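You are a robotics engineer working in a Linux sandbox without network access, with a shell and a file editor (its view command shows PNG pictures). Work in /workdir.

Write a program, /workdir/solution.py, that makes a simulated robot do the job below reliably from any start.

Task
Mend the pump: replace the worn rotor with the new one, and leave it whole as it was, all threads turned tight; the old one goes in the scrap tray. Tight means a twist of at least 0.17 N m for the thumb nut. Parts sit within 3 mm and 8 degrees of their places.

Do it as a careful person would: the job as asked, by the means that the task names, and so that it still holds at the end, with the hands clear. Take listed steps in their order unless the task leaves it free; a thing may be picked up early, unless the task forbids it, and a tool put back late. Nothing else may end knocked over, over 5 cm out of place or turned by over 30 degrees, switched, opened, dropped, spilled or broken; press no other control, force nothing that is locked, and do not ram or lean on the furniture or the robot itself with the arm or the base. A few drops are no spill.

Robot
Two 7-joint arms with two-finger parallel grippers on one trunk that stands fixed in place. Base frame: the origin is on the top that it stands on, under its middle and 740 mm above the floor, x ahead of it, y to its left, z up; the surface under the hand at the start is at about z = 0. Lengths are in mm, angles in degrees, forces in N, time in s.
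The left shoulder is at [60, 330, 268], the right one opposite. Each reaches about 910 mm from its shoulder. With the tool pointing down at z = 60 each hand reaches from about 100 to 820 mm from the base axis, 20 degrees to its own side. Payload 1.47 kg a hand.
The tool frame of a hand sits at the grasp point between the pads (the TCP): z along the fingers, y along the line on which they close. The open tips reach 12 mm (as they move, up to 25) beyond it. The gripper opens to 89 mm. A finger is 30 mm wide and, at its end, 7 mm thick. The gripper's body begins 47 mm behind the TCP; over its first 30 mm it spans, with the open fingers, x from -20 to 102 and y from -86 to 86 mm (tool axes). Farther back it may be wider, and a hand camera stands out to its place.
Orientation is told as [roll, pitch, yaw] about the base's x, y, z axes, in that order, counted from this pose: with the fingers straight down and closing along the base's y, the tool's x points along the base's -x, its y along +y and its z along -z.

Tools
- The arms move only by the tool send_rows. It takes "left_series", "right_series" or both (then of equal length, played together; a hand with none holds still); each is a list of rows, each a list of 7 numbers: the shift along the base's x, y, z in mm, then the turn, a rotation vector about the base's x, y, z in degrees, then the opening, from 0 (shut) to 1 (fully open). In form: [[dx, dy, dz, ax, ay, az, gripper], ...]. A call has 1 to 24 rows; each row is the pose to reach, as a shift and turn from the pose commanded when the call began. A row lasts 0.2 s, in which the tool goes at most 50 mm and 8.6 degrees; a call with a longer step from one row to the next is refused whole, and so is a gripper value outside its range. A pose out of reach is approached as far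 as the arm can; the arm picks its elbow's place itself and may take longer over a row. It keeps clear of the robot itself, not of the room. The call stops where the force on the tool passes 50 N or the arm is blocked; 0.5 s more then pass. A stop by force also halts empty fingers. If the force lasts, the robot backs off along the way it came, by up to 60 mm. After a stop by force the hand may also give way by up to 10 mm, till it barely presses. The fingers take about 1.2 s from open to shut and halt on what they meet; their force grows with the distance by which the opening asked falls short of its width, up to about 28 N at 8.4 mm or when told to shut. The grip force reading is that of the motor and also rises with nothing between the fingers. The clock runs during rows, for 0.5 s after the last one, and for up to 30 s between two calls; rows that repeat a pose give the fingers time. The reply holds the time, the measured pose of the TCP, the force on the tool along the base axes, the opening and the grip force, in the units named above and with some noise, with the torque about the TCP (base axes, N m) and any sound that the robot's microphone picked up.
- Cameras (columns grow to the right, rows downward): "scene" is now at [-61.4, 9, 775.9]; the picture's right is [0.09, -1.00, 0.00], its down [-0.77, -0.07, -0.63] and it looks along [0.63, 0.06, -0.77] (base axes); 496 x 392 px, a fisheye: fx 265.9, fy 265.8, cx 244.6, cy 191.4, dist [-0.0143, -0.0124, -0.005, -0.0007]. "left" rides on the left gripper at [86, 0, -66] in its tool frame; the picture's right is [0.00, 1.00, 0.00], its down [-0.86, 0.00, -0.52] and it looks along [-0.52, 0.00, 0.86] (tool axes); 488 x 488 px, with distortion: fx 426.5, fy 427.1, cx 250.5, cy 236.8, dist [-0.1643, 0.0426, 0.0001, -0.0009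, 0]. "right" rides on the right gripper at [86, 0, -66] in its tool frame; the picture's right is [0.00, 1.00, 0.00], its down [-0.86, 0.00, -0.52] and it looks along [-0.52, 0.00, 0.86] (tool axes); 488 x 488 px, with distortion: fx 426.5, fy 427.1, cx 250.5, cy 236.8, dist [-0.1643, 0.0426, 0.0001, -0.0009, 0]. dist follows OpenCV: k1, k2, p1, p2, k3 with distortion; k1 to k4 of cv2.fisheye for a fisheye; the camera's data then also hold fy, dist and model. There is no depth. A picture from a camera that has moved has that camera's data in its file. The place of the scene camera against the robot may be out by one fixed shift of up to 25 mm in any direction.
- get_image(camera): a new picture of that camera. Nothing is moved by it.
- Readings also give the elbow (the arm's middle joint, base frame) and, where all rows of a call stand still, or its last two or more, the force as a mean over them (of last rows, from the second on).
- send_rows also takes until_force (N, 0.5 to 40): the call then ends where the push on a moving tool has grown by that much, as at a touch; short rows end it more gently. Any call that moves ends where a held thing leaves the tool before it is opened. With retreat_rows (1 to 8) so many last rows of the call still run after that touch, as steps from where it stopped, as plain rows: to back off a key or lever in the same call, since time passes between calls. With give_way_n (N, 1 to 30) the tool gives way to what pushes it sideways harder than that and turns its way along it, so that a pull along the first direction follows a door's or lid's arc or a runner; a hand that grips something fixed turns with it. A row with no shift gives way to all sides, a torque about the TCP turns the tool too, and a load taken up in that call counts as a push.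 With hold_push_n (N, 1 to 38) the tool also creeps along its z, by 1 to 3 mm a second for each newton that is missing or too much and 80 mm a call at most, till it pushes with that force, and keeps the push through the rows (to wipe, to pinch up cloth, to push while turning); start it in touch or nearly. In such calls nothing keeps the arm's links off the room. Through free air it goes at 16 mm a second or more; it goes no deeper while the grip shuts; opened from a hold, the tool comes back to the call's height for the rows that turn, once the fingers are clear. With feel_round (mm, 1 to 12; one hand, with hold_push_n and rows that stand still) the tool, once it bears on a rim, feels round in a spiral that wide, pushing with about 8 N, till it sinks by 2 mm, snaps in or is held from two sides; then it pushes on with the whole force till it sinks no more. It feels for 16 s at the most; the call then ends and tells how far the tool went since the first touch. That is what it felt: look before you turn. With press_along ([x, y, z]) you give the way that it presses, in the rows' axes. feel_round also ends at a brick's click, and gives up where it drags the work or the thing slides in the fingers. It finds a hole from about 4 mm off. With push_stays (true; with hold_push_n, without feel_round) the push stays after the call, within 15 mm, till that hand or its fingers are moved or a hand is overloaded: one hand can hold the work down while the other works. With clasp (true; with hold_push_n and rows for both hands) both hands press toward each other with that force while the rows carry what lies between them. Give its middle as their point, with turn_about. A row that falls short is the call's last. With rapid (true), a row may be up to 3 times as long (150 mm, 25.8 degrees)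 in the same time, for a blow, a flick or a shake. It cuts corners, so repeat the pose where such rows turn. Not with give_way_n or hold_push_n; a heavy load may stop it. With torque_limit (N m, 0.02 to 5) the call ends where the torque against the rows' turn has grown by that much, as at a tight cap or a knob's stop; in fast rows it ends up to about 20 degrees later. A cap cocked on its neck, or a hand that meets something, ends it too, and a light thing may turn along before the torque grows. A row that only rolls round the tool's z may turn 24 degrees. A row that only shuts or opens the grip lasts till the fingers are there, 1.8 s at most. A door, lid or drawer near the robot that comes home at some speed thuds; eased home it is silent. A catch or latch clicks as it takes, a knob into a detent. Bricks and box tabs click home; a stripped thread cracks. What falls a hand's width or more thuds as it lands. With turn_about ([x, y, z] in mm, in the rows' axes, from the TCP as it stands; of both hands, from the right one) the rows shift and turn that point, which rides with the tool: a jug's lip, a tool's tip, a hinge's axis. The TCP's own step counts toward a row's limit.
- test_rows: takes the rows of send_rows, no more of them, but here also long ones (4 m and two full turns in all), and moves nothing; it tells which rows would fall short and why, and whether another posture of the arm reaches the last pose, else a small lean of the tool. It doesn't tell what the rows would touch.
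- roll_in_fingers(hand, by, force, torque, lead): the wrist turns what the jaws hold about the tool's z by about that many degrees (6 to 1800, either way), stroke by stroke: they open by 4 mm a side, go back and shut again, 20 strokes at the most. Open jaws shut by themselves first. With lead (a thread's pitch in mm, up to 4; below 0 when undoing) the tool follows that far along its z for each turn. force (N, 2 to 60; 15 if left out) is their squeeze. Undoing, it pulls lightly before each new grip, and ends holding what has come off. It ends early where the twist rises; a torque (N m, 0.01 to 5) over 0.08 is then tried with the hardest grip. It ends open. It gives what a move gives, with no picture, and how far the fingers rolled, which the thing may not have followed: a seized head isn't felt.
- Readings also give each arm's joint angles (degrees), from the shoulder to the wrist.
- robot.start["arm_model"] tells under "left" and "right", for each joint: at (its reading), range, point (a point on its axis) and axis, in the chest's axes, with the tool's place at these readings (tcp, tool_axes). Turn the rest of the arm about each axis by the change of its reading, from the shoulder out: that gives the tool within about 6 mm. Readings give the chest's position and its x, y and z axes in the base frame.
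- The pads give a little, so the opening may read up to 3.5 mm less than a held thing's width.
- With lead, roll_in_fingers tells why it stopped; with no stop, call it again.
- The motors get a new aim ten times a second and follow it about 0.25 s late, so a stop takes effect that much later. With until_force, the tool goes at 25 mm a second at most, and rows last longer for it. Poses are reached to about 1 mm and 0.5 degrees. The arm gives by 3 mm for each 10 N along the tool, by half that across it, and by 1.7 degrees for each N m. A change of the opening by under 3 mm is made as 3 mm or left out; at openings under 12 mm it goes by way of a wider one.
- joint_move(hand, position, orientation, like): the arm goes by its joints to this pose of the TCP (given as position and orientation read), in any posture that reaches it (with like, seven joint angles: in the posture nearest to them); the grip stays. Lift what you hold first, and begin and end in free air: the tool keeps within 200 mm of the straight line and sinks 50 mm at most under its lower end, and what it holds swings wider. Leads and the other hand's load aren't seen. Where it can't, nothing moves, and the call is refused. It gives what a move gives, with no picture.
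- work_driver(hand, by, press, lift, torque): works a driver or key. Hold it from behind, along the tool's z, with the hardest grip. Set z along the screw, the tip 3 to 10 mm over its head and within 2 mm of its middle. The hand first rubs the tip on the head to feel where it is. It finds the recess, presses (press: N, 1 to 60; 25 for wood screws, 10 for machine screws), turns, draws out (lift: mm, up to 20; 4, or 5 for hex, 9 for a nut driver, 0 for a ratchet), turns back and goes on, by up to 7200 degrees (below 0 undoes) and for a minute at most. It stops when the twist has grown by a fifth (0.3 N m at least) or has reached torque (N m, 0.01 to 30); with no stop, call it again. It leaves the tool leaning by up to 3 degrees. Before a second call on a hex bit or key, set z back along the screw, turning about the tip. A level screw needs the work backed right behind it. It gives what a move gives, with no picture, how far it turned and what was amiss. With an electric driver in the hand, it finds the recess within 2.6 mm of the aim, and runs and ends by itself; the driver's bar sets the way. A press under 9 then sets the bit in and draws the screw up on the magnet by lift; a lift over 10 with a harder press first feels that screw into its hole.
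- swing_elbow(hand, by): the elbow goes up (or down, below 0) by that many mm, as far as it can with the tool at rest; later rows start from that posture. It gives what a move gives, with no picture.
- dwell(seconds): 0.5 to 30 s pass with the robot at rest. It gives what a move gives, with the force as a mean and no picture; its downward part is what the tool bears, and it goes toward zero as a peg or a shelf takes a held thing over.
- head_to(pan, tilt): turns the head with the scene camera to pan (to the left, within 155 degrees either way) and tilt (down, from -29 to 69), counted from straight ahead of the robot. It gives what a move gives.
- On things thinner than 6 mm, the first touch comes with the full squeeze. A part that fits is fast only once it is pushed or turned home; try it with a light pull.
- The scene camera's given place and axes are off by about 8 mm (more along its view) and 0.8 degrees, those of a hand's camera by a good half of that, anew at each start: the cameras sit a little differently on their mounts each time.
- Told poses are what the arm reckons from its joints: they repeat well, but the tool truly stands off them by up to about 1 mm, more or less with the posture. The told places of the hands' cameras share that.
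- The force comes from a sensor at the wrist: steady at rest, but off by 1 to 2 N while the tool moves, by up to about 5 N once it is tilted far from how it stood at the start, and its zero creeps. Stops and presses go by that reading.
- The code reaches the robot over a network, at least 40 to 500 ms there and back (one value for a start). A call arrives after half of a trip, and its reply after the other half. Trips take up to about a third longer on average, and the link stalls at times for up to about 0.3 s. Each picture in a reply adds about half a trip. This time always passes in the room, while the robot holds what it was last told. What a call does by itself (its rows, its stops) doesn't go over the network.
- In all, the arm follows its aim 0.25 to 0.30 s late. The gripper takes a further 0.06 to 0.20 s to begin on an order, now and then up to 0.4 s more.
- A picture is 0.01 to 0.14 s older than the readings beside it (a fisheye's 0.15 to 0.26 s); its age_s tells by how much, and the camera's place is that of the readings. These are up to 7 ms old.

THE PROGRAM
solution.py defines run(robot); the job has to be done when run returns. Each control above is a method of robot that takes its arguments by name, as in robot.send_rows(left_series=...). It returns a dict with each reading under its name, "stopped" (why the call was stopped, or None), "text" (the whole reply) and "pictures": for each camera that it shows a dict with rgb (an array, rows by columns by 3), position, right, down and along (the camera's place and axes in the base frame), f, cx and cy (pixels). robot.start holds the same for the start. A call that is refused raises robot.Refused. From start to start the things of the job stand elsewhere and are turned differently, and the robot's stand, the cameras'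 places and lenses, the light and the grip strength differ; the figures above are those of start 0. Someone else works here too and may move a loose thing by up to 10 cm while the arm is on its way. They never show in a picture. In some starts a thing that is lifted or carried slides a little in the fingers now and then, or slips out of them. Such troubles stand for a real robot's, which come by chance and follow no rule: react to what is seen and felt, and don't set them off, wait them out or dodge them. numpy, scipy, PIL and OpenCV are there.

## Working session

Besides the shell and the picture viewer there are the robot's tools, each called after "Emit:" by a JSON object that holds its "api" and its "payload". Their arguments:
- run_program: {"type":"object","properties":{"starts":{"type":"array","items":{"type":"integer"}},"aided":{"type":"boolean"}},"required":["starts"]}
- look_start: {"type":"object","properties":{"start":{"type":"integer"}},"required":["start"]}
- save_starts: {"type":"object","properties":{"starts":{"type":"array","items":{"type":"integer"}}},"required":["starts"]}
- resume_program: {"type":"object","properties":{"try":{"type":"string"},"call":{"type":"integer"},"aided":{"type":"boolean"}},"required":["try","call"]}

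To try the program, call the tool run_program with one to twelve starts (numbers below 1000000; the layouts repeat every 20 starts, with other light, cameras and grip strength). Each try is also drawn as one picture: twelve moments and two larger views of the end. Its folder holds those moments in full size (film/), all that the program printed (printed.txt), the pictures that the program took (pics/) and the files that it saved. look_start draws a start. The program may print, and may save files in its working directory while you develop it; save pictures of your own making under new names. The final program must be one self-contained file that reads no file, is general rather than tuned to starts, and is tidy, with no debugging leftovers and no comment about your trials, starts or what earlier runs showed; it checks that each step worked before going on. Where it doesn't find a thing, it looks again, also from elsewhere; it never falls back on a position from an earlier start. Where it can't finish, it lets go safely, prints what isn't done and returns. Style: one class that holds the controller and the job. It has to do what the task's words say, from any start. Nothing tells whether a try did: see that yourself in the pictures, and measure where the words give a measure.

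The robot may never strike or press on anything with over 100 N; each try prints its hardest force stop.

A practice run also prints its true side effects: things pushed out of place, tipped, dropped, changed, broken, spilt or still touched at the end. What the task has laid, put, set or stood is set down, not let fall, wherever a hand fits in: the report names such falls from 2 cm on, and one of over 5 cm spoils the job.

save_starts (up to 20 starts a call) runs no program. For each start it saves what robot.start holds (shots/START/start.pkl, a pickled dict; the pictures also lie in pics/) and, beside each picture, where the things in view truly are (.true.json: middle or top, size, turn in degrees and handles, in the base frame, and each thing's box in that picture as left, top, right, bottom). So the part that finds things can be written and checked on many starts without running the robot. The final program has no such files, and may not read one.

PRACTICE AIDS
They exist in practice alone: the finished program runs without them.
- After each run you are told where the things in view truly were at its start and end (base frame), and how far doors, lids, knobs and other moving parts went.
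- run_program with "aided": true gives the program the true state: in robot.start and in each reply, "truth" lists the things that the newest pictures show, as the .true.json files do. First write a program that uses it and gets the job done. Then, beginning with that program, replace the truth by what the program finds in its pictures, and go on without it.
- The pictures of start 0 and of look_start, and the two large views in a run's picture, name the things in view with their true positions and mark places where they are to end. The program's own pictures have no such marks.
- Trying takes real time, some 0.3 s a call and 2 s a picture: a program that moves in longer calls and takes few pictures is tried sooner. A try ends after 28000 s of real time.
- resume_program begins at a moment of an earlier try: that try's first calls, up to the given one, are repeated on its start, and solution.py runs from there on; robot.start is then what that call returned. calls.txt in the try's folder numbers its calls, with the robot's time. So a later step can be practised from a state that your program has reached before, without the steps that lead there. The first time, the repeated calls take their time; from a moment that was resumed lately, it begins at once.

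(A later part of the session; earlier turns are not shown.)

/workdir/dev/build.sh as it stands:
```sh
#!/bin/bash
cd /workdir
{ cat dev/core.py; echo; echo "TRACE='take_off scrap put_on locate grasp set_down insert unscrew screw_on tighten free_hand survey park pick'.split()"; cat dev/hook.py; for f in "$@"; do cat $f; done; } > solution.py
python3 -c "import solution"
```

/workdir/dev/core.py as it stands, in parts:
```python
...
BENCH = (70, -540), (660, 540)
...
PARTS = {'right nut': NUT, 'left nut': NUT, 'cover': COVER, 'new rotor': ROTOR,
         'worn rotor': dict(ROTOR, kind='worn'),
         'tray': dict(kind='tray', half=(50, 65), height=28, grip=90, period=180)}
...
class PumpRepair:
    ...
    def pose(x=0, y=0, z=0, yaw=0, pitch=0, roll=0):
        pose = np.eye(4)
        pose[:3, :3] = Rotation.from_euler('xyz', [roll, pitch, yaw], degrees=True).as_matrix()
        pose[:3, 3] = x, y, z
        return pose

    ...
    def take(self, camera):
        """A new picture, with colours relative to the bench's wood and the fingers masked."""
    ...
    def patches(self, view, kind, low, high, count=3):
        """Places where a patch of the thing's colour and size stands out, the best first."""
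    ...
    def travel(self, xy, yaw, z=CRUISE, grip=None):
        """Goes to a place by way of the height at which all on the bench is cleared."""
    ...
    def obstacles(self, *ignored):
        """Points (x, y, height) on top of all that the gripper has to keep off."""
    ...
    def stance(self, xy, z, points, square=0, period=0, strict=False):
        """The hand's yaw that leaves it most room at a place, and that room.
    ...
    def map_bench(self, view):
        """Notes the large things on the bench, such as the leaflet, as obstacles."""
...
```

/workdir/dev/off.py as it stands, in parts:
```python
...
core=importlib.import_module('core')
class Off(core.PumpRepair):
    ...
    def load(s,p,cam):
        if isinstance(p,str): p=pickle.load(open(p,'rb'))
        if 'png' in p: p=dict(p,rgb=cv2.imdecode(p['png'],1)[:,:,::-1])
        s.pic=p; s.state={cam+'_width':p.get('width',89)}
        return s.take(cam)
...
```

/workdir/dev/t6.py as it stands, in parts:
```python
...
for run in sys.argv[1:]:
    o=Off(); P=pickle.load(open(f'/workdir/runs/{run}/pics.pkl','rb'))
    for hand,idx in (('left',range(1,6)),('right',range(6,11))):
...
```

Emit:
{"api": "run_program", "payload": {"starts": [0,11], "aided": true}}

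```text
start 0: the program ran to its end; ended at 85 s after 58 calls; force stops 0; side effects: none; picture: runs/009_start0/film.png
truly, at the start (base frame, mm): new rotor middle [305.0, -200.0, 18.0], turned 78.0 degrees; pump cover middle [310.0, 0.0, 87.0], turned -90.0 degrees; thumb nut middle [310.0, 52.0, 89.0], turned -90.0 degrees; thumb nut middle [310.0, -52.0, 89.0], turned -90.0 degrees; worn rotor middle [310.0, 0.0, 74.0], turned -90.0 degrees; scrap tray top [290.0, 250.0, 4.0], turned -90.0 degrees; leaflet middle [530.0, 28.0, 133.0], turned -95.0 degrees; scrap tray middle [290.0, 250.0, 14.0], turned -90.0 degrees
truly, at the end (base frame, mm): new rotor middle [305.0, -200.0, 18.0], turned 78.0 degrees; pump cover middle [310.0, 0.0, 87.0], turned -90.0 degrees; thumb nut middle [310.0, 52.0, 89.0], turned -90.0 degrees; thumb nut middle [310.0, -52.0, 89.0], turned -90.0 degrees; worn rotor middle [310.0, 0.0, 74.0], turned -90.0 degrees; scrap tray top [290.0, 250.0, 4.0], turned -90.0 degrees; leaflet middle [530.0, 28.0, 133.0], turned -95.0 degrees; scrap tray middle [290.0, 250.0, 14.0], turned -90.0 degrees; spares box middle [680.0, -530.0, 35.0], turned -102.0 degrees
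wd [-0.40 0.06 0.40]
0 [310.0 0.0 160.0 -262.1 0.0] [310.5 -0.1 159.8 97.8 -0.2 0.1] cam [321.60 -85.80 225.30] rel [-86.18 0.75 65.80] wd [-0.72 -0.28 -0.20]
1 [310.0 0.0 160.0 -262.1 0.0] [310.3 0.0 159.5 97.8 -0.2 0.0] cam [321.70 -85.70 225.20] rel [-86.22 0.34 66.00] wd [-0.30 -0.27 0.00]
2 [310.0 0.0 160.0 -262.1 0.0] [310.3 0.0 159.5 97.9 -0.2 0.0] cam [321.70 -85.70 225.20] rel [-86.22 0.49 66.00] wd [-0.45 -0.29 0.00]
0 [310.0 0.0 160.0 -182.1 0.0] [310.2 -0.1 159.9 178.0 -0.1 0.2] cam [395.90 -2.90 225.90] rel [-85.63 0.04 66.15] wd [-0.37 -0.02 0.15]
1 [310.0 0.0 160.0 -182.1 0.0] [310.2 -0.1 159.8 177.8 -0.1 0.2] cam [395.90 -3.00 226.00] rel [-85.63 -0.16 66.35] wd [-0.36 0.18 0.35]
2 [310.0 0.0 160.0 -182.1 0.0] [310.2 -0.1 159.8 177.8 -0.1 0.2] cam [395.90 -3.00 226.00] rel [-85.63 -0.16 66.35] wd [-0.36 0.18 0.35]
0 [310.0 0.0 160.0 -92.1 0.0] [309.7 0.0 159.7 -92.2 -0.1 0.2] cam [312.20 86.50 225.90] rel [-86.42 -0.59 66.35] wd [-0.58 0.44 0.35]
1 [310.0 0.0 160.0 -92.1 0.0] [309.7 -0.1 159.7 -92.4 -0.1 0.2] cam [312.30 86.50 225.90] rel [-86.52 -0.80 66.35] wd [-0.78 0.55 0.35]
2 [310.0 0.0 160.0 -92.1 0.0] [309.7 -0.1 159.7 -92.4 -0.1 0.2] cam [312.30 86.50 225.90] rel [-86.52 -0.80 66.35] wd [-0.78 0.55 0.35]
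0 [310.0 0.0 160.0 -2.1 0.0] [310.3 0.1 159.9 -2.1 -0.1 -0.1] cam [222.90 3.70 225.90] rel [-87.36 0.28 66.15] wd [-1.35 0.33 0.15]
1 [310.0 0.0 160.0 -2.1 0.0] [310.4 -0.0 159.9 -2.3 -0.1 -0.1] cam [223.00 3.80 226.00] rel [-87.37 0.17 66.25] wd [-1.36 0.23 0.25]
2 [310.0 0.0 160.0 -2.1 0.0] [310.4 -0.0 159.9 -2.3 -0.1 -0.1] cam [223.00 3.80 226.00] rel [-87.37 0.17 66.25] wd [-1.36 0.23 0.25]
0 [200.0 -250.0 160.0 -25.3 0.0] [199.5 -249.8 159.6 -25.2 0.2 0.3] cam [121.00 -213.10 226.40] rel [-86.89 0.13 66.50] wd [-0.75 0.49 0.50]
1 [200.0 -250.0 160.0 -25.3 0.0] [199.5 -250.0 160.2 -25.2 0.2 -0.1] cam [121.20 -213.00 226.50] rel [-86.83 0.02 66.00] wd [-0.74 0.38 0.00]
2 [200.0 -250.0 160.0 -25.3 0.0] [199.6 -250.0 160.2 -25.2 0.2 -0.1] cam [121.20 -213.00 226.50] rel [-86.92 -0.02 66.00] wd [-0.84 0.38 0.00]
0 [450.0 -250.0 160.0 -43.4 0.0] [450.4 -250.1 159.6 -43.4 0.2 -0.1] cam [386.90 -190.60 226.10] rel [-87.25 -0.51 66.20] wd [-1.26 0.49 0.20]
1 [450.0 -250.0 160.0 -43.4 0.0] [449.8 -249.8 159.6 -43.3 0.1 0.0] cam [386.50 -190.60 226.10] rel [-86.78 -0.33 66.35] wd [-0.80 0.30 0.35]
2 [450.0 -250.0 160.0 -43.4 0.0] [449.8 -249.8 159.6 -43.3 0.1 0.0] cam [386.50 -190.60 226.10] rel [-86.78 -0.33 66.35] wd [-0.80 0.30 0.35]

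start 11: the program ran to its end; ended at 82 s after 58 calls; force stops 0; side effects: none; picture: runs/009_start11/film.png
truly, at the start (base frame, mm): new rotor middle [233.0, -246.0, 18.0], turned 113.0 degrees; pump cover middle [310.0, 0.0, 87.0], turned -90.0 degrees; thumb nut middle [310.0, 52.0, 89.0], turned -90.0 degrees; thumb nut middle [310.0, -52.0, 89.0], turned -90.0 degrees; worn rotor middle [310.0, 0.0, 74.0], turned -90.0 degrees; scrap tray top [290.0, 250.0, 4.0], turned -90.0 degrees; leaflet middle [554.0, -85.0, 133.0], turned -74.0 degrees; scrap tray middle [290.0, 250.0, 14.0], turned -90.0 degrees
truly, at the end (base frame, mm): new rotor middle [233.0, -246.0, 18.0], turned 113.0 degrees; pump cover middle [310.0, 0.0, 87.0], turned -90.0 degrees; thumb nut middle [310.0, 52.0, 89.0], turned -90.0 degrees; thumb nut middle [310.0, -52.0, 89.0], turned -90.0 degrees; worn rotor middle [310.0, 0.0, 74.0], turned -90.0 degrees; scrap tray top [290.0, 250.0, 4.0], turned -90.0 degrees; leaflet middle [554.0, -85.0, 133.0], turned -74.0 degrees; scrap tray middle [290.0, 250.0, 14.0], turned -90.0 degrees; spares box middle [680.0, -530.0, 35.0], turned -102.0 degrees
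66.30] wd [1.01 -0.52 0.30]
0 [310.0 0.0 160.0 -262.1 0.0] [309.6 0.7 160.1 98.0 -0.1 0.1] cam [322.40 -85.40 226.20] rel [-86.93 -0.58 66.25] wd [0.70 -0.84 0.25]
1 [310.0 0.0 160.0 -262.1 0.0] [309.6 0.7 160.0 98.0 -0.1 0.0] cam [322.40 -85.50 226.20] rel [-87.03 -0.68 66.35] wd [0.82 -0.92 0.35]
2 [310.0 0.0 160.0 -262.1 0.0] [309.6 0.7 160.0 98.0 -0.1 0.0] cam [322.40 -85.50 226.20] rel [-87.03 -0.68 66.35] wd [0.82 -0.92 0.35]
0 [310.0 0.0 160.0 -182.1 0.0] [309.5 0.8 159.7 177.8 -0.1 0.2] cam [396.50 -3.00 225.80] rel [-86.97 0.69 66.25] wd [0.94 -0.72 0.25]
1 [310.0 0.0 160.0 -182.1 0.0] [309.4 0.9 159.8 177.6 -0.1 0.2] cam [396.40 -3.10 225.80] rel [-86.98 0.58 66.15] wd [0.95 -0.62 0.15]
2 [310.0 0.0 160.0 -182.1 0.0] [309.4 0.9 159.8 177.6 -0.1 0.2] cam [396.40 -3.10 225.80] rel [-86.98 0.58 66.15] wd [0.95 -0.62 0.15]
0 [310.0 0.0 160.0 -92.1 0.0] [309.5 0.9 159.8 -91.8 0.0 0.2] cam [312.70 86.80 225.90] rel [-85.96 0.73 66.10] wd [0.73 -0.06 0.10]
1 [310.0 0.0 160.0 -92.1 0.0] [309.5 0.8 159.8 -92.0 0.0 0.2] cam [312.80 86.80 226.00] rel [-86.06 0.53 66.20] wd [0.53 0.04 0.20]
2 [310.0 0.0 160.0 -92.1 0.0] [309.5 0.8 159.8 -92.0 0.0 0.2] cam [312.80 86.80 226.00] rel [-86.06 0.53 66.20] wd [0.53 0.04 0.20]
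0 [310.0 0.0 160.0 -2.1 0.0] [310.6 0.1 160.2 -2.2 -0.1 -0.1] cam [224.20 3.50 226.40] rel [-86.35 -0.04 66.35] wd [-0.35 -0.02 0.35]
1 [310.0 0.0 160.0 -2.1 0.0] [310.5 0.2 160.3 -2.3 -0.1 -0.1] cam [224.20 3.60 226.40] rel [-86.25 -0.18 66.25] wd [-0.26 -0.17 0.25]
2 [310.0 0.0 160.0 -2.1 0.0] [310.5 0.2 160.3 -2.3 -0.1 -0.1] cam [224.20 3.60 226.40] rel [-86.25 -0.18 66.25] wd [-0.26 -0.17 0.25]
0 [200.0 -250.0 160.0 -25.3 0.0] [199.4 -249.4 159.8 -25.3 0.0 0.3] cam [121.80 -212.90 226.40] rel [-85.76 0.18 66.60] wd [0.30 0.06 0.60]
1 [200.0 -250.0 160.0 -25.3 0.0] [199.7 -249.6 160.2 -25.3 0.0 -0.2] cam [122.00 -212.80 226.50] rel [-85.97 -0.17 66.30] wd [-0.05 -0.16 0.30]
2 [200.0 -250.0 160.0 -25.3 0.0] [199.7 -249.6 160.2 -25.3 0.0 -0.2] cam [122.00 -212.80 226.60] rel [-85.97 -0.17 66.40] wd [-0.05 -0.16 0.40]
0 [450.0 -250.0 160.0 -43.4 0.0] [450.8 -250.3 159.6 -43.4 -0.2 -0.2] cam [387.80 -191.10 225.20] rel [-86.22 -0.50 65.90] wd [-0.51 -0.21 -0.10]
1 [450.0 -250.0 160.0 -43.4 0.0] [449.8 -250.2 159.5 -43.4 -0.3 -0.1] cam [387.40 -191.00 225.20] rel [-85.67 0.02 66.15] wd [0.26 -0.21 0.15]
2 [450.0 -250.0 160.0 -43.4 0.0] [449.7 -250.2 159.5 -43.4 -0.3 -0.1] cam [387.40 -191.00 225.20] rel [-85.60 0.09 66.15] wd [0.36 -0.21 0.15]
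```

```bash
cd /workdir; for s in 0 11; do sed -n '/>> take_off cover/,$p' runs/008_start$s/log.txt | cut -c1-210 | head -34; done; python3 - <<'E'
import pickle,numpy as np
s=pickle.load(open('/workdir/shots/0/start.pkl','rb'))
m=s['arm_model']['right']
print(m)
E
```

```text
  87  249.8 >> take_off cover
  87  249.8 >> grasp cover [309.4 0.4 74.0 0.1 0.0 0.0]
  88  251.0 send_rows r  p [189.8 -41.3 149.8] o [0.1 -0.1 38.9] F [-0.1 0.3 0.4] M [-0.05 -0.03 0.00] w 44.1 g 0.1 j [34 -28 32 154 19 52 -168] 
  89  253.0 send_rows r  p [309.9 1.2 149.5] o [0.0 0.2 0.0] F [0.6 0.7 -0.2] M [-0.10 0.05 0.00] w 44.1 g 0.1 j [16 -5 36 135 4 49 -130] 
  90  254.0 send_rows r  p [309.2 0.2 141.4] o [-0.1 0.2 0.1] F [-0.1 0.0 0.3] M [0.00 -0.03 0.00] w 44.1 g 0.1 j [16 -4 36 136 4 48 -130] 
  91  256.2 send_rows r {'until_force': 6} p [308.9 0.6 106.9] o [-0.1 0.1 0.2] F [0.2 0.4 0.2] M [-0.06 0.01 0.00] w 44.1 g 0.0 j [16 0 37 138 -0 41 -127] 
  92  257.9 send_rows r  p [308.8 0.4 106.8] o [-0.1 0.1 0.1] F [0.2 0.4 0.3] M [-0.11 0.01 0.00] w 28.1 g 28.3 j [16 0 37 138 -0 41 -127] 
  93  259.9 send_rows r {'until_force': 15} p [309.4 0.7 133.0] o [0.0 0.1 0.1] F [-0.1 0.3 -0.9] M [-0.04 -0.02 0.00] w 28.1 g 28.2 j [16 -3 36 137 3 46 -129] 
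  93  259.9 >> set_down [142 150] 0.1117434848396357
  94  260.9 send_rows r  p [308.9 0.4 150.0] o [0.0 0.2 0.2] F [0.0 0.6 -0.3] M [-0.08 -0.01 0.00] w 28.1 g 27.5 j [17 -6 36 136 4 49 -131] 
  95  263.2 send_rows r  p [141.5 150.2 149.4] o [-0.1 0.1 0.1] F [0.0 0.4 -0.2] M [-0.06 -0.01 0.00] w 28.1 g 28.2 j [31 14 51 120 -13 52 -90] 
  96  264.6 send_rows r  p [141.6 150.2 74.4] o [0.0 0.2 0.2] F [-0.1 0.2 -0.1] M [-0.03 -0.02 0.00] w 28.1 g 27.8 j [36 23 45 123 -24 43 -83] 
  97  268.8 send_rows r {'until_force': 3} p [142.3 150.8 33.0] o [0.0 0.1 0.1] F [0.1 0.4 0.4] M [0.02 -0.04 0.00] w 28.1 g 27.8 j [40 28 41 123 -30 38 -79] stopped in row 17 (right hand): TOUCH
  98  270.2 send_rows r  p [142.3 150.8 32.9] o [0.0 0.1 0.1] F [0.0 0.2 0.2] M [-0.02 0.00 0.01] w 44.1 g 0.1 j [40 28 41 123 -30 38 -79] 
  99  271.4 send_rows r  p [142.2 149.9 92.5] o [0.1 0.1 0.1] F [0.2 0.3 0.1] M [-0.04 0.02 0.00] w 44.1 g 0.1 j [35 20 47 123 -21 45 -85] 
  99  271.4 >> scrap worn rotor
  99  271.4 >> locate tray
 100  272.6 send_rows r  p [142.1 149.9 150.0] o [0.1 0.0 0.1] F [0.2 0.5 0.5] M [-0.06 0.00 0.00] w 44.1 g 0.0 j [30 13 52 120 -13 52 -90] 
 101  274.0 send_rows r  p [196.9 190.5 149.9] o [0.0 0.2 0.2] F [0.2 0.2 0.4] M [-0.03 0.02 0.01] w 44.1 g 0.0 j [34 24 47 107 -21 57 -91] 
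 101  274.0 >> free_hand
 102  275.1 send_rows r  p [196.8 190.2 149.9] o [0.0 0.1 0.1] F [0.3 0.3 0.4] M [-0.04 0.04 0.00] w 44.1 g 0.1 j [34 24 47 107 -21 57 -91] 
 102  275.1 >> scrap worn rotor
 102  275.1 >> locate tray
 103  276.1 send_rows r  p [196.8 190.2 149.9] o [0.0 0.1 0.1] F [0.2 0.2 0.4] M [-0.03 0.02 0.00] w 44.1 g 0.1 j [34 24 47 107 -21 57 -91] 
 103  276.1 >> free_hand
 104  277.1 send_rows r  p [196.7 190.2 149.8] o [0.0 -0.4 0.1] F [0.4 0.4 0.3] M [-0.06 0.04 0.00] w 44.1 g 0.1 j [34 24 47 108 -21 57 -90] 
 104  277.1 >> scrap worn rotor
 104  277.1 >> locate tray
 105  278.1 send_rows r  p [196.7 190.2 149.9] o [0.0 -0.4 0.1] F [0.3 0.5 0.3] M [-0.08 0.03 0.00] w 44.1 g 0.1 j [34 24 47 108 -21 57 -90] 
 105  278.1 >> free_hand
 106  279.1 send_rows r  p [196.8 190.2 149.9] o [0.0 0.1 0.1] F [-0.1 0.6 -0.2] M [-0.09 -0.02 0.00] w 44.1 g 0.1 j [34 24 47 107 -21 57 -91] 
 106  279.1 >> scrap worn rotor
 106  279.1 >> locate tray
 107  280.2 send_rows r  p [196.8 190.2 149.8] o [0.0 0.1 0.1] F [-0.1 0.6 -0.2] M [-0.09 -0.02 0.00] w 44.1 g 0.0 j [34 24 47 107 -21 57 -91] 
  87  245.9 >> take_off cover
  87  245.9 >> grasp cover [310.4 -0.8 74.0 -0.1 0.0 0.0]
  88  247.2 send_rows r  p [190.0 -42.1 150.2] o [0.0 -0.3 38.6] F [0.2 0.5 0.0] M [-0.06 0.03 -0.02] w 43.9 g 0.1 j [35 -28 30 154 18 52 -167] 
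  89  249.1 send_rows r  p [311.0 -1.1 149.9] o [0.0 0.1 0.0] F [-0.1 0.4 0.5] M [-0.05 0.01 -0.02] w 43.9 g 0.0 j [19 -5 34 136 4 49 -130] 
  90  250.2 send_rows r  p [310.4 -1.1 142.7] o [0.1 0.1 0.0] F [-0.3 0.2 0.3] M [-0.03 -0.05 -0.02] w 43.9 g 0.1 j [19 -5 34 136 4 48 -130] 
  91  252.4 send_rows r {'until_force': 6} p [310.3 -0.8 107.3] o [0.2 0.1 0.0] F [0.1 0.1 0.7] M [0.00 0.02 -0.01] w 43.9 g 0.0 j [19 0 34 139 0 41 -127] 
  92  254.1 send_rows r  p [310.3 -0.8 107.2] o [0.2 0.1 0.0] F [0.2 0.1 0.8] M [-0.05 0.03 -0.02] w 28.1 g 28.0 j [19 0 34 139 0 41 -127] 
  93  256.1 send_rows r {'until_force': 15} p [310.7 -1.0 133.5] o [0.2 0.1 -0.1] F [0.2 -0.2 -0.5] M [0.03 0.02 -0.02] w 28.1 g 27.7 j [19 -3 34 137 3 46 -130] 
  93  256.1 >> set_down [142 150] -0.08414929283534889
  94  257.1 send_rows r  p [310.4 -0.3 149.8] o [0.2 0.1 -0.1] F [-0.3 0.0 0.0] M [0.01 -0.05 -0.02] w 28.1 g 27.9 j [19 -6 33 136 4 49 -130] 
  95  259.3 send_rows r  p [141.9 150.2 150.0] o [0.1 0.1 -0.1] F [0.0 0.1 -0.1] M [0.00 0.01 -0.02] w 28.1 g 27.7 j [33 13 49 120 -12 52 -91] 
  96  261.5 send_rows r  p [143.4 151.0 76.0] o [0.2 0.1 -0.1] F [0.1 0.0 -0.8] M [0.01 0.01 -0.01] w 28.1 g 28.1 j [38 22 44 123 -22 43 -84] 
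  97  265.6 send_rows r {'until_force': 3} p [140.9 149.8 33.2] o [0.2 0.1 0.0] F [-0.4 0.0 0.9] M [-0.03 -0.10 -0.02] w 28.1 g 28.2 j [41 28 39 124 -28 38 -79] stopped in row 17 (right hand): TOUCH
  98  267.0 send_rows r  p [141.3 149.7 33.2] o [0.2 0.1 0.0] F [-0.1 0.3 0.2] M [-0.04 -0.01 -0.01] w 43.9 g 0.1 j [41 28 39 124 -28 38 -80] 
  99  268.2 send_rows r  p [141.3 149.4 93.2] o [0.1 -0.1 0.0] F [0.2 0.2 0.4] M [-0.03 0.02 -0.01] w 43.9 g 0.0 j [36 20 46 123 -20 45 -85] 
  99  268.2 >> scrap worn rotor
  99  268.2 >> locate tray
 100  269.4 send_rows r  p [141.4 149.2 149.8] o [0.1 -0.1 0.0] F [0.2 0.4 -0.1] M [-0.06 0.02 -0.02] w 43.9 g 0.1 j [32 13 50 120 -12 52 -90] 
 101  271.6 send_rows r  p [198.6 188.9 149.1] o [0.0 -0.1 0.0] F [0.0 0.0 0.4] M [0.00 0.01 -0.01] w 43.9 g 0.1 j [35 24 45 108 -20 57 -91] 
 101  271.6 >> free_hand
 102  272.6 send_rows r  p [198.4 189.0 150.2] o [0.0 -0.1 0.0] F [-0.1 0.4 -0.2] M [-0.05 -0.01 -0.01] w 43.9 g 0.0 j [35 23 45 108 -20 57 -91] 
 102  272.6 >> scrap worn rotor
 102  272.6 >> locate tray
 103  273.6 send_rows r  p [198.6 190.0 150.2] o [0.0 -0.1 0.0] F [0.0 0.2 -0.2] M [-0.02 0.00 -0.02] w 43.9 g 0.1 j [35 24 45 107 -20 57 -91] 
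 103  273.6 >> free_hand
 103  273.6 >> scrap worn rotor
 103  273.6 >> locate tray
 104  274.6 send_rows r  p [198.5 189.9 150.2] o [0.0 -0.1 0.0] F [-0.1 0.1 -0.2] M [-0.02 -0.01 -0.02] w 43.9 g 0.1 j [35 24 45 107 -20 57 -91] 
 104  274.6 >> free_hand
 104  274.6 >> scrap worn rotor
 104  274.6 >> locate tray
 105  275.6 send_rows r  p [198.6 189.9 150.2] o [0.0 -0.1 0.0] F [-0.1 0.1 -0.2] M [-0.01 -0.01 -0.02] w 43.9 g 0.1 j [35 24 45 107 -20 57 -91] 
 105  275.6 >> free_hand
 105  275.6 >> park right
{'at': [59.76, -24.12, -21.52, 118.96, -8.69, 83.7, -139.11], 'range': [[-175.0, 175.0], [-116.0, 118.0], [-175.0, 175.0], [-3.0, 181.0], [-175.0, 175.0], [-95.0, 178.0], [-175.0, 175.0]], 'point': [[60.0, -330.0, 0.0], [60.0, -330.0, 0.0], [-0.3, -433.5, 267.4], [38.8, -404.6, 287.4], [310.0, -185.0, 326.1], [310.0, -185.0, 326.1], [367.5, -135.2, 229.2]], 'axis': [[0.0, 0.0, 1.0], [-0.8639, 0.5037, 0.0], [-0.2059, -0.3531, 0.9127], [-0.635, 0.7578, 0.1499], [0.7511, 0.6511, -0.1093], [-0.655, 0.7556, -0.0003], [0.0006, 0.0, -1.0]], 'slides': [False, False, False, False, False, False, False], 'tcp': [367.6, -135.2, 79.4], 'tool_axes': [[-1.0, -0.0005, -0.0006], [-0.0005, 1.0, 0.0], [0.0006, 0.0, -1.0]]}
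```

```bash
cd /workdir; sed -n 96,104p runs/008_start0/calls.txt | cut -c1-250; cat > solution.py <<'E'
def run(robot):
    print({k:v for k,v in robot.start.items() if 'right_' in k})
    rows=[[148*k/6,100*k/6,0,0,0,0,0.5] for k in range(1,7)]
    r=robot.test_rows(right_series=rows); print({k:v for k,v in r.items() if k!='pictures'})
    r=robot.send_rows(right_series=rows); print({k:v for k,v in r.items() if k!='pictures'})
E
```

```text
96 264.6 s send_rows
97 268.8 s send_rows
98 270.2 s send_rows
99 271.4 s send_rows
100 272.6 s send_rows
101 274.0 s send_rows
102 275.1 s send_rows
103 276.1 s send_rows
104 277.1 s send_rows
```

Emit:
{"api": "resume_program", "payload": {"try": "008_start0", "call": 100}}

```text
start 0: the program ran to its end; ended at 275 s after 2 calls; force stops 0; side effects: none; picture: runs/010_start0/film.png
truly, at the start (base frame, mm): new rotor middle [305.0, -200.0, 18.0], turned 78.0 degrees; pump cover middle [310.0, 0.0, 87.0], turned -90.0 degrees; thumb nut middle [310.0, 52.0, 89.0], turned -90.0 degrees; thumb nut middle [310.0, -52.0, 89.0], turned -90.0 degrees; worn rotor middle [310.0, 0.0, 74.0], turned -90.0 degrees; scrap tray top [290.0, 250.0, 4.0], turned -90.0 degrees; leaflet middle [530.0, 28.0, 133.0], turned -95.0 degrees; scrap tray middle [290.0, 250.0, 14.0], turned -90.0 degrees
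truly, at the end (base frame, mm): new rotor middle [305.0, -200.0, 18.0], turned 78.0 degrees; pump cover middle [144.0, 151.0, 13.0], turned -90.0 degrees; thumb nut middle [189.0, -42.0, 10.0], turned 158.0 degrees; thumb nut middle [189.0, 42.0, 10.0], turned 142.0 degrees; worn rotor middle [310.0, 0.0, 74.0], turned -90.0 degrees; scrap tray top [290.0, 250.0, 4.0], turned -90.0 degrees; scrap tray middle [290.0, 250.0, 14.0], turned -90.0 degrees; leaflet middle [530.0, 28.0, 133.0], turned -95.0 degrees
{'right_position': [141.9, 149.8, 149.8], 'right_orientation': [0.1, 0.0, 0.1], 'right_contact_force': [0.2, 0.5, 0.5], 'right_moment': [-0.06, 0.0, 0.0], 'right_width': 44.1, 'right_gripper_force': 0.1, 'right_joint angles': [30.4, 13.4, 52.2, 120.0, -13.3, 52.3, -90.1], 'right_elbow': [124.1, -244.0, 545.9]}
{'stopped': None, 'text': 'every row is in reach', 'every row is in reach': ''}
{'stopped': None, 'text': "time_s: 275.2\nleft_position: [290.3, 440.1, 320.1]\nleft_orientation: [-0.1, -0.2, 70.6]\nleft_contact_force: [-0.3, 0.0, -0.6]\nleft_moment: [-0.01, -0.02, 0.0]\nleft_width: 88.9\nleft_gripper_force: 0.1\nleft_joint angles: [-11.3, -45.4, -9.3, 138.5, -6.7, 86.4, -126.8]\nleft_elbow: [-111.1, 305.1, 511.1]\nright_position: [290.1, 250.2, 149.4]\nright_orientation: [-0.1, 0.2, 0.1]\nright_contact_force: [-0.1, 0.6, 0.5]\nright_moment: [-0.08, -0.03, 0.0]\nright_width: 44.1\nright_gripper_force: 0.0\nright_joint angles: [37.4, 42.4, 44.3, 81.3, -30.1, 68.7, -95.0]\nright_elbow: [217.0, -164.1, 459.1]\nright joints allow a turn about the tool's z of: [290.0, -90.0]\nchest position: [-0.1, -0.0, 267.9]\nchest axes: [[1.0, 0.0, 0.0], [0.0, 1.0, 0.0], [0.0, 0.0, 1.0]]\nhead pan, tilt: [0.1, 62.0]", 'time_s': 275.2, 'left_position': [290.3, 440.1, 320.1], 'left_orientation':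 [-0.1, -0.2, 70.6], 'left_contact_force': [-0.3, 0.0, -0.6], 'left_moment': [-0.01, -0.02, 0.0], 'left_width': 88.9, 'left_gripper_force': 0.1, 'left_joint angles': [-11.3, -45.4, -9.3, 138.5, -6.7, 86.4, -126.8], 'left_elbow': [-111.1, 305.1, 511.1], 'right_position': [290.1, 250.2, 149.4], 'right_orientation': [-0.1, 0.2, 0.1], 'right_contact_force': [-0.1, 0.6, 0.5], 'right_moment': [-0.08, -0.03, 0.0], 'right_width': 44.1, 'right_gripper_force': 0.0, 'right_joint angles': [37.4, 42.4, 44.3, 81.3, -30.1, 68.7, -95.0], 'right_elbow': [217.0, -164.1, 459.1], "right joints allow a turn about the tool's z of": [290.0, -90.0], 'chest position': [-0.1, -0.0, 267.9], 'chest axes': [[1.0, 0.0, 0.0], [0.0, 1.0, 0.0], [0.0, 0.0, 1.0]], 'head pan, tilt': [0.1, 62.0]}
```

```bash
cd /workdir; cat runs/008_start0/printed.txt; cat runs/008_start11/printed.txt; cat > dev/t7.py <<'E'
from off import *
o=Off()
for run in ('008_start0','008_start11'):
    P=pickle.load(open(f'/workdir/runs/{run}/pics.pkl','rb'))
    v=o.load(P[0],'scene')
    print(o.patches(v,'tray',*core.BENCH), o.patches(v,'rotor',*core.BENCH))
E
cd dev; python3 t7.py; diff <(sed -n 1,864p ../runs/008_start0/solution.py) core.py
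```

```text
  16   28.8 CAL left mount [4.0 0.2 1.4 -0.4 -0.1 -0.4] pump [309.3 -0.0 0.0 0.1 0.0 0.0] q 0.85
  29   56.2 CAL right mount [3.6 3.6 4.3 0.2 -0.1 0.2] pump [309.4 0.4 0.0 0.1 0.0 0.0] q 0.89
Could not put the worn rotor in the tray: the right hand did not get through: None.
Could not put the worn rotor in the tray: the right hand did not get through: None.
Could not put the worn rotor in the tray: the right hand did not get through: None.
Could not put the worn rotor in the tray: the right hand did not get through: None.
Not done: put the worn rotor in the tray, put the new rotor in, put the cover on, screw the right nut on, screw the left nut on
 111  292.4 END wall 293
  16   30.9 CAL left mount [-2.3 2.5 -2.9 0.3 -0.1 -0.4] pump [310.9 -0.5 0.0 0.1 0.0 0.0] q 0.90
  29   57.7 CAL right mount [-3.3 -2.0 5.1 0.2 0.3 -0.2] pump [310.4 -0.8 0.0 -0.1 0.0 0.0] q 0.88
Could not put the worn rotor in the tray: the right hand did not get through: None.
Could not put the worn rotor in the tray: the right hand did not get through: None.
Could not put the worn rotor in the tray: the right hand did not get through: None.
Could not put the worn rotor in the tray: the right hand did not get through: None.
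Not done: put the worn rotor in the tray, put the new rotor in, put the cover on, screw the right nut on, screw the left nut on
 108  284.2 END wall 284
[array([303.08, 243.65])] [array([ 319.2 , -213.12])]
[array([299.26, 283.13])] [array([ 238.63, -215.47])]
```

```bash
cd /workdir; cat > dev/x2.py <<'E'

class X(Dev):
    def call(s,control,**kw):
        print(control,kw); r=super().call(control,**kw); print(r['text'] if control!='get_image' else ''); return r
    def run(s):
        P=_pickle.load(open('/workdir/runs/008_start0/pics.pkl','rb'))
        s.pump={'right':s.pose(309.4,0.4,0,0.1),'left':s.pose(309.4,0.4,0,0.1),'scene':P[-1]['pump']['scene']}
        s.hand='right'; s.grip['right']=0.5; s.fitted={'worn rotor'}
        o=P[0]; o=dict(o,rgb=cv2.imdecode(o['png'],1)[:,:,::-1])
        real=s.call; s.call=lambda *a,**k:{'pictures':{'scene':o}}
        view=s.take('scene'); s.call=real
        view['eye'] = view['eye'] @ s.pump['scene'] @ inv(s.pump['right'])
        s.map_bench(view)
        for name in ('tray', 'new rotor'):
            for place in s.patches(view, PARTS[name]['kind'], *BENCH, count=1):
                s.where[name] = s.pose(*place); print(name,place)
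        s.where['cover']=s.pose(142,150)
        xy=s.where['tray'][:2,3]
        yaw,_=s.stance(xy,90,s.obstacles('tray'),0,180); print(yaw,s.aim)
        try: s.travel(xy,yaw,150,0.5)
        except Exception as e: print(e)
def run(robot): X(robot).run()
E
dev/build.sh dev/x2.py
```

```text
(no output)
```

Emit:
{"api": "resume_program", "payload": {"try": "008_start0", "call": 100}}

```text
start 0: the program ran to its end; ended at 274 s after 1 calls; force stops 0; side effects: none; picture: runs/011_start0/film.png
truly, at the start (base frame, mm): new rotor middle [305.0, -200.0, 18.0], turned 78.0 degrees; pump cover middle [310.0, 0.0, 87.0], turned -90.0 degrees; thumb nut middle [310.0, 52.0, 89.0], turned -90.0 degrees; thumb nut middle [310.0, -52.0, 89.0], turned -90.0 degrees; worn rotor middle [310.0, 0.0, 74.0], turned -90.0 degrees; scrap tray top [290.0, 250.0, 4.0], turned -90.0 degrees; leaflet middle [530.0, 28.0, 133.0], turned -95.0 degrees; scrap tray middle [290.0, 250.0, 14.0], turned -90.0 degrees
truly, at the end (base frame, mm): new rotor middle [305.0, -200.0, 18.0], turned 78.0 degrees; pump cover middle [144.0, 151.0, 13.0], turned -90.0 degrees; thumb nut middle [189.0, -42.0, 10.0], turned 158.0 degrees; thumb nut middle [189.0, 42.0, 10.0], turned 142.0 degrees; worn rotor middle [310.0, 0.0, 74.0], turned -90.0 degrees; scrap tray middle [290.0, 250.0, 14.0], turned -90.0 degrees; leaflet middle [530.0, 28.0, 133.0], turned -95.0 degrees
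tray [285.82 253.61]
new rotor [ 307.33 -203.75]
0.0 {'right': array([141.9, 149.8, 149.8,   0.1,   0. ]), 'left': array([290.3, 440.1, 320.1,  70.6,   0. ])}
send_rows {'right_series': [[23.985869565217428, 17.30235507246377, 0.03333333333333144, -0.09999987237096895, -0.00015998844707825036, -0.016666662435873683, 0.5], [47.97173913043483, 34.60471014492754, 0.06666666666666288, -0.0999998956403453, -0.00014544405510529763, -0.033333324871741614, 0.5], [71.95760869565223, 51.90706521739128, 0.09999999999999432, -0.09999991749945775, -0.00013089966067096764, -0.04999998730760939, 0.5], [95.94347826086965, 69.20942028985505, 0.13333333333332575, -0.09999993794830628, -0.00011635526377526054, -0.06666664974347696, 0.5], [119.92934782608708, 86.51177536231882, 0.1666666666666572, -0.0999999569868908, -0.00010181086441817613, -0.08333331217934427, 0.5], [143.91521739130448, 103.81413043478258, 0.19999999999998863, -0.09999997461521117, -8.726646259971425e-05, -0.09999997461521117, 0.5]]}
time_s: 274.2
left_position: [290.3, 440.2, 320.1]
left_orientation: [-0.1, -0.1, 70.6]
left_contact_force: [-0.1, 0.0, -1.0]
left_moment: [0.0, 0.0, -0.01]
left_width: 88.9
left_gripper_force: 0.1
left_joint angles: [-11.3, -45.4, -9.3, 138.5, -6.7, 86.4, -126.8]
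left_elbow: [-111.1, 305.1, 511.1]
right_position: [195.8, 189.2, 149.8]
right_orientation: [0.0, 0.2, 0.2]
right_contact_force: [0.2, 0.0, 0.3]
right_moment: [0.0, 0.01, 0.0]
right_width: 44.1
right_gripper_force: 0.0
right_joint angles: [33.6, 24.1, 47.0, 107.6, -20.6, 57.3, -90.7]
right_elbow: [166.0, -214.1, 521.1]
right hand out of reach, approached as far as the arm can: row 3 (row 3: the arm would meet the other arm; short by 22.0 mm and 0.0 degrees)
right joints allow a turn about the tool's z of: [0.0, -110.0]
chest position: [-0.1, -0.0, 267.9]
chest axes: [[1.0, 0.0, 0.0], [0.0, 1.0, 0.0], [0.0, 0.0, 1.0]]
head pan, tilt: [0.1, 62.0]
the right hand did not get through: None
```

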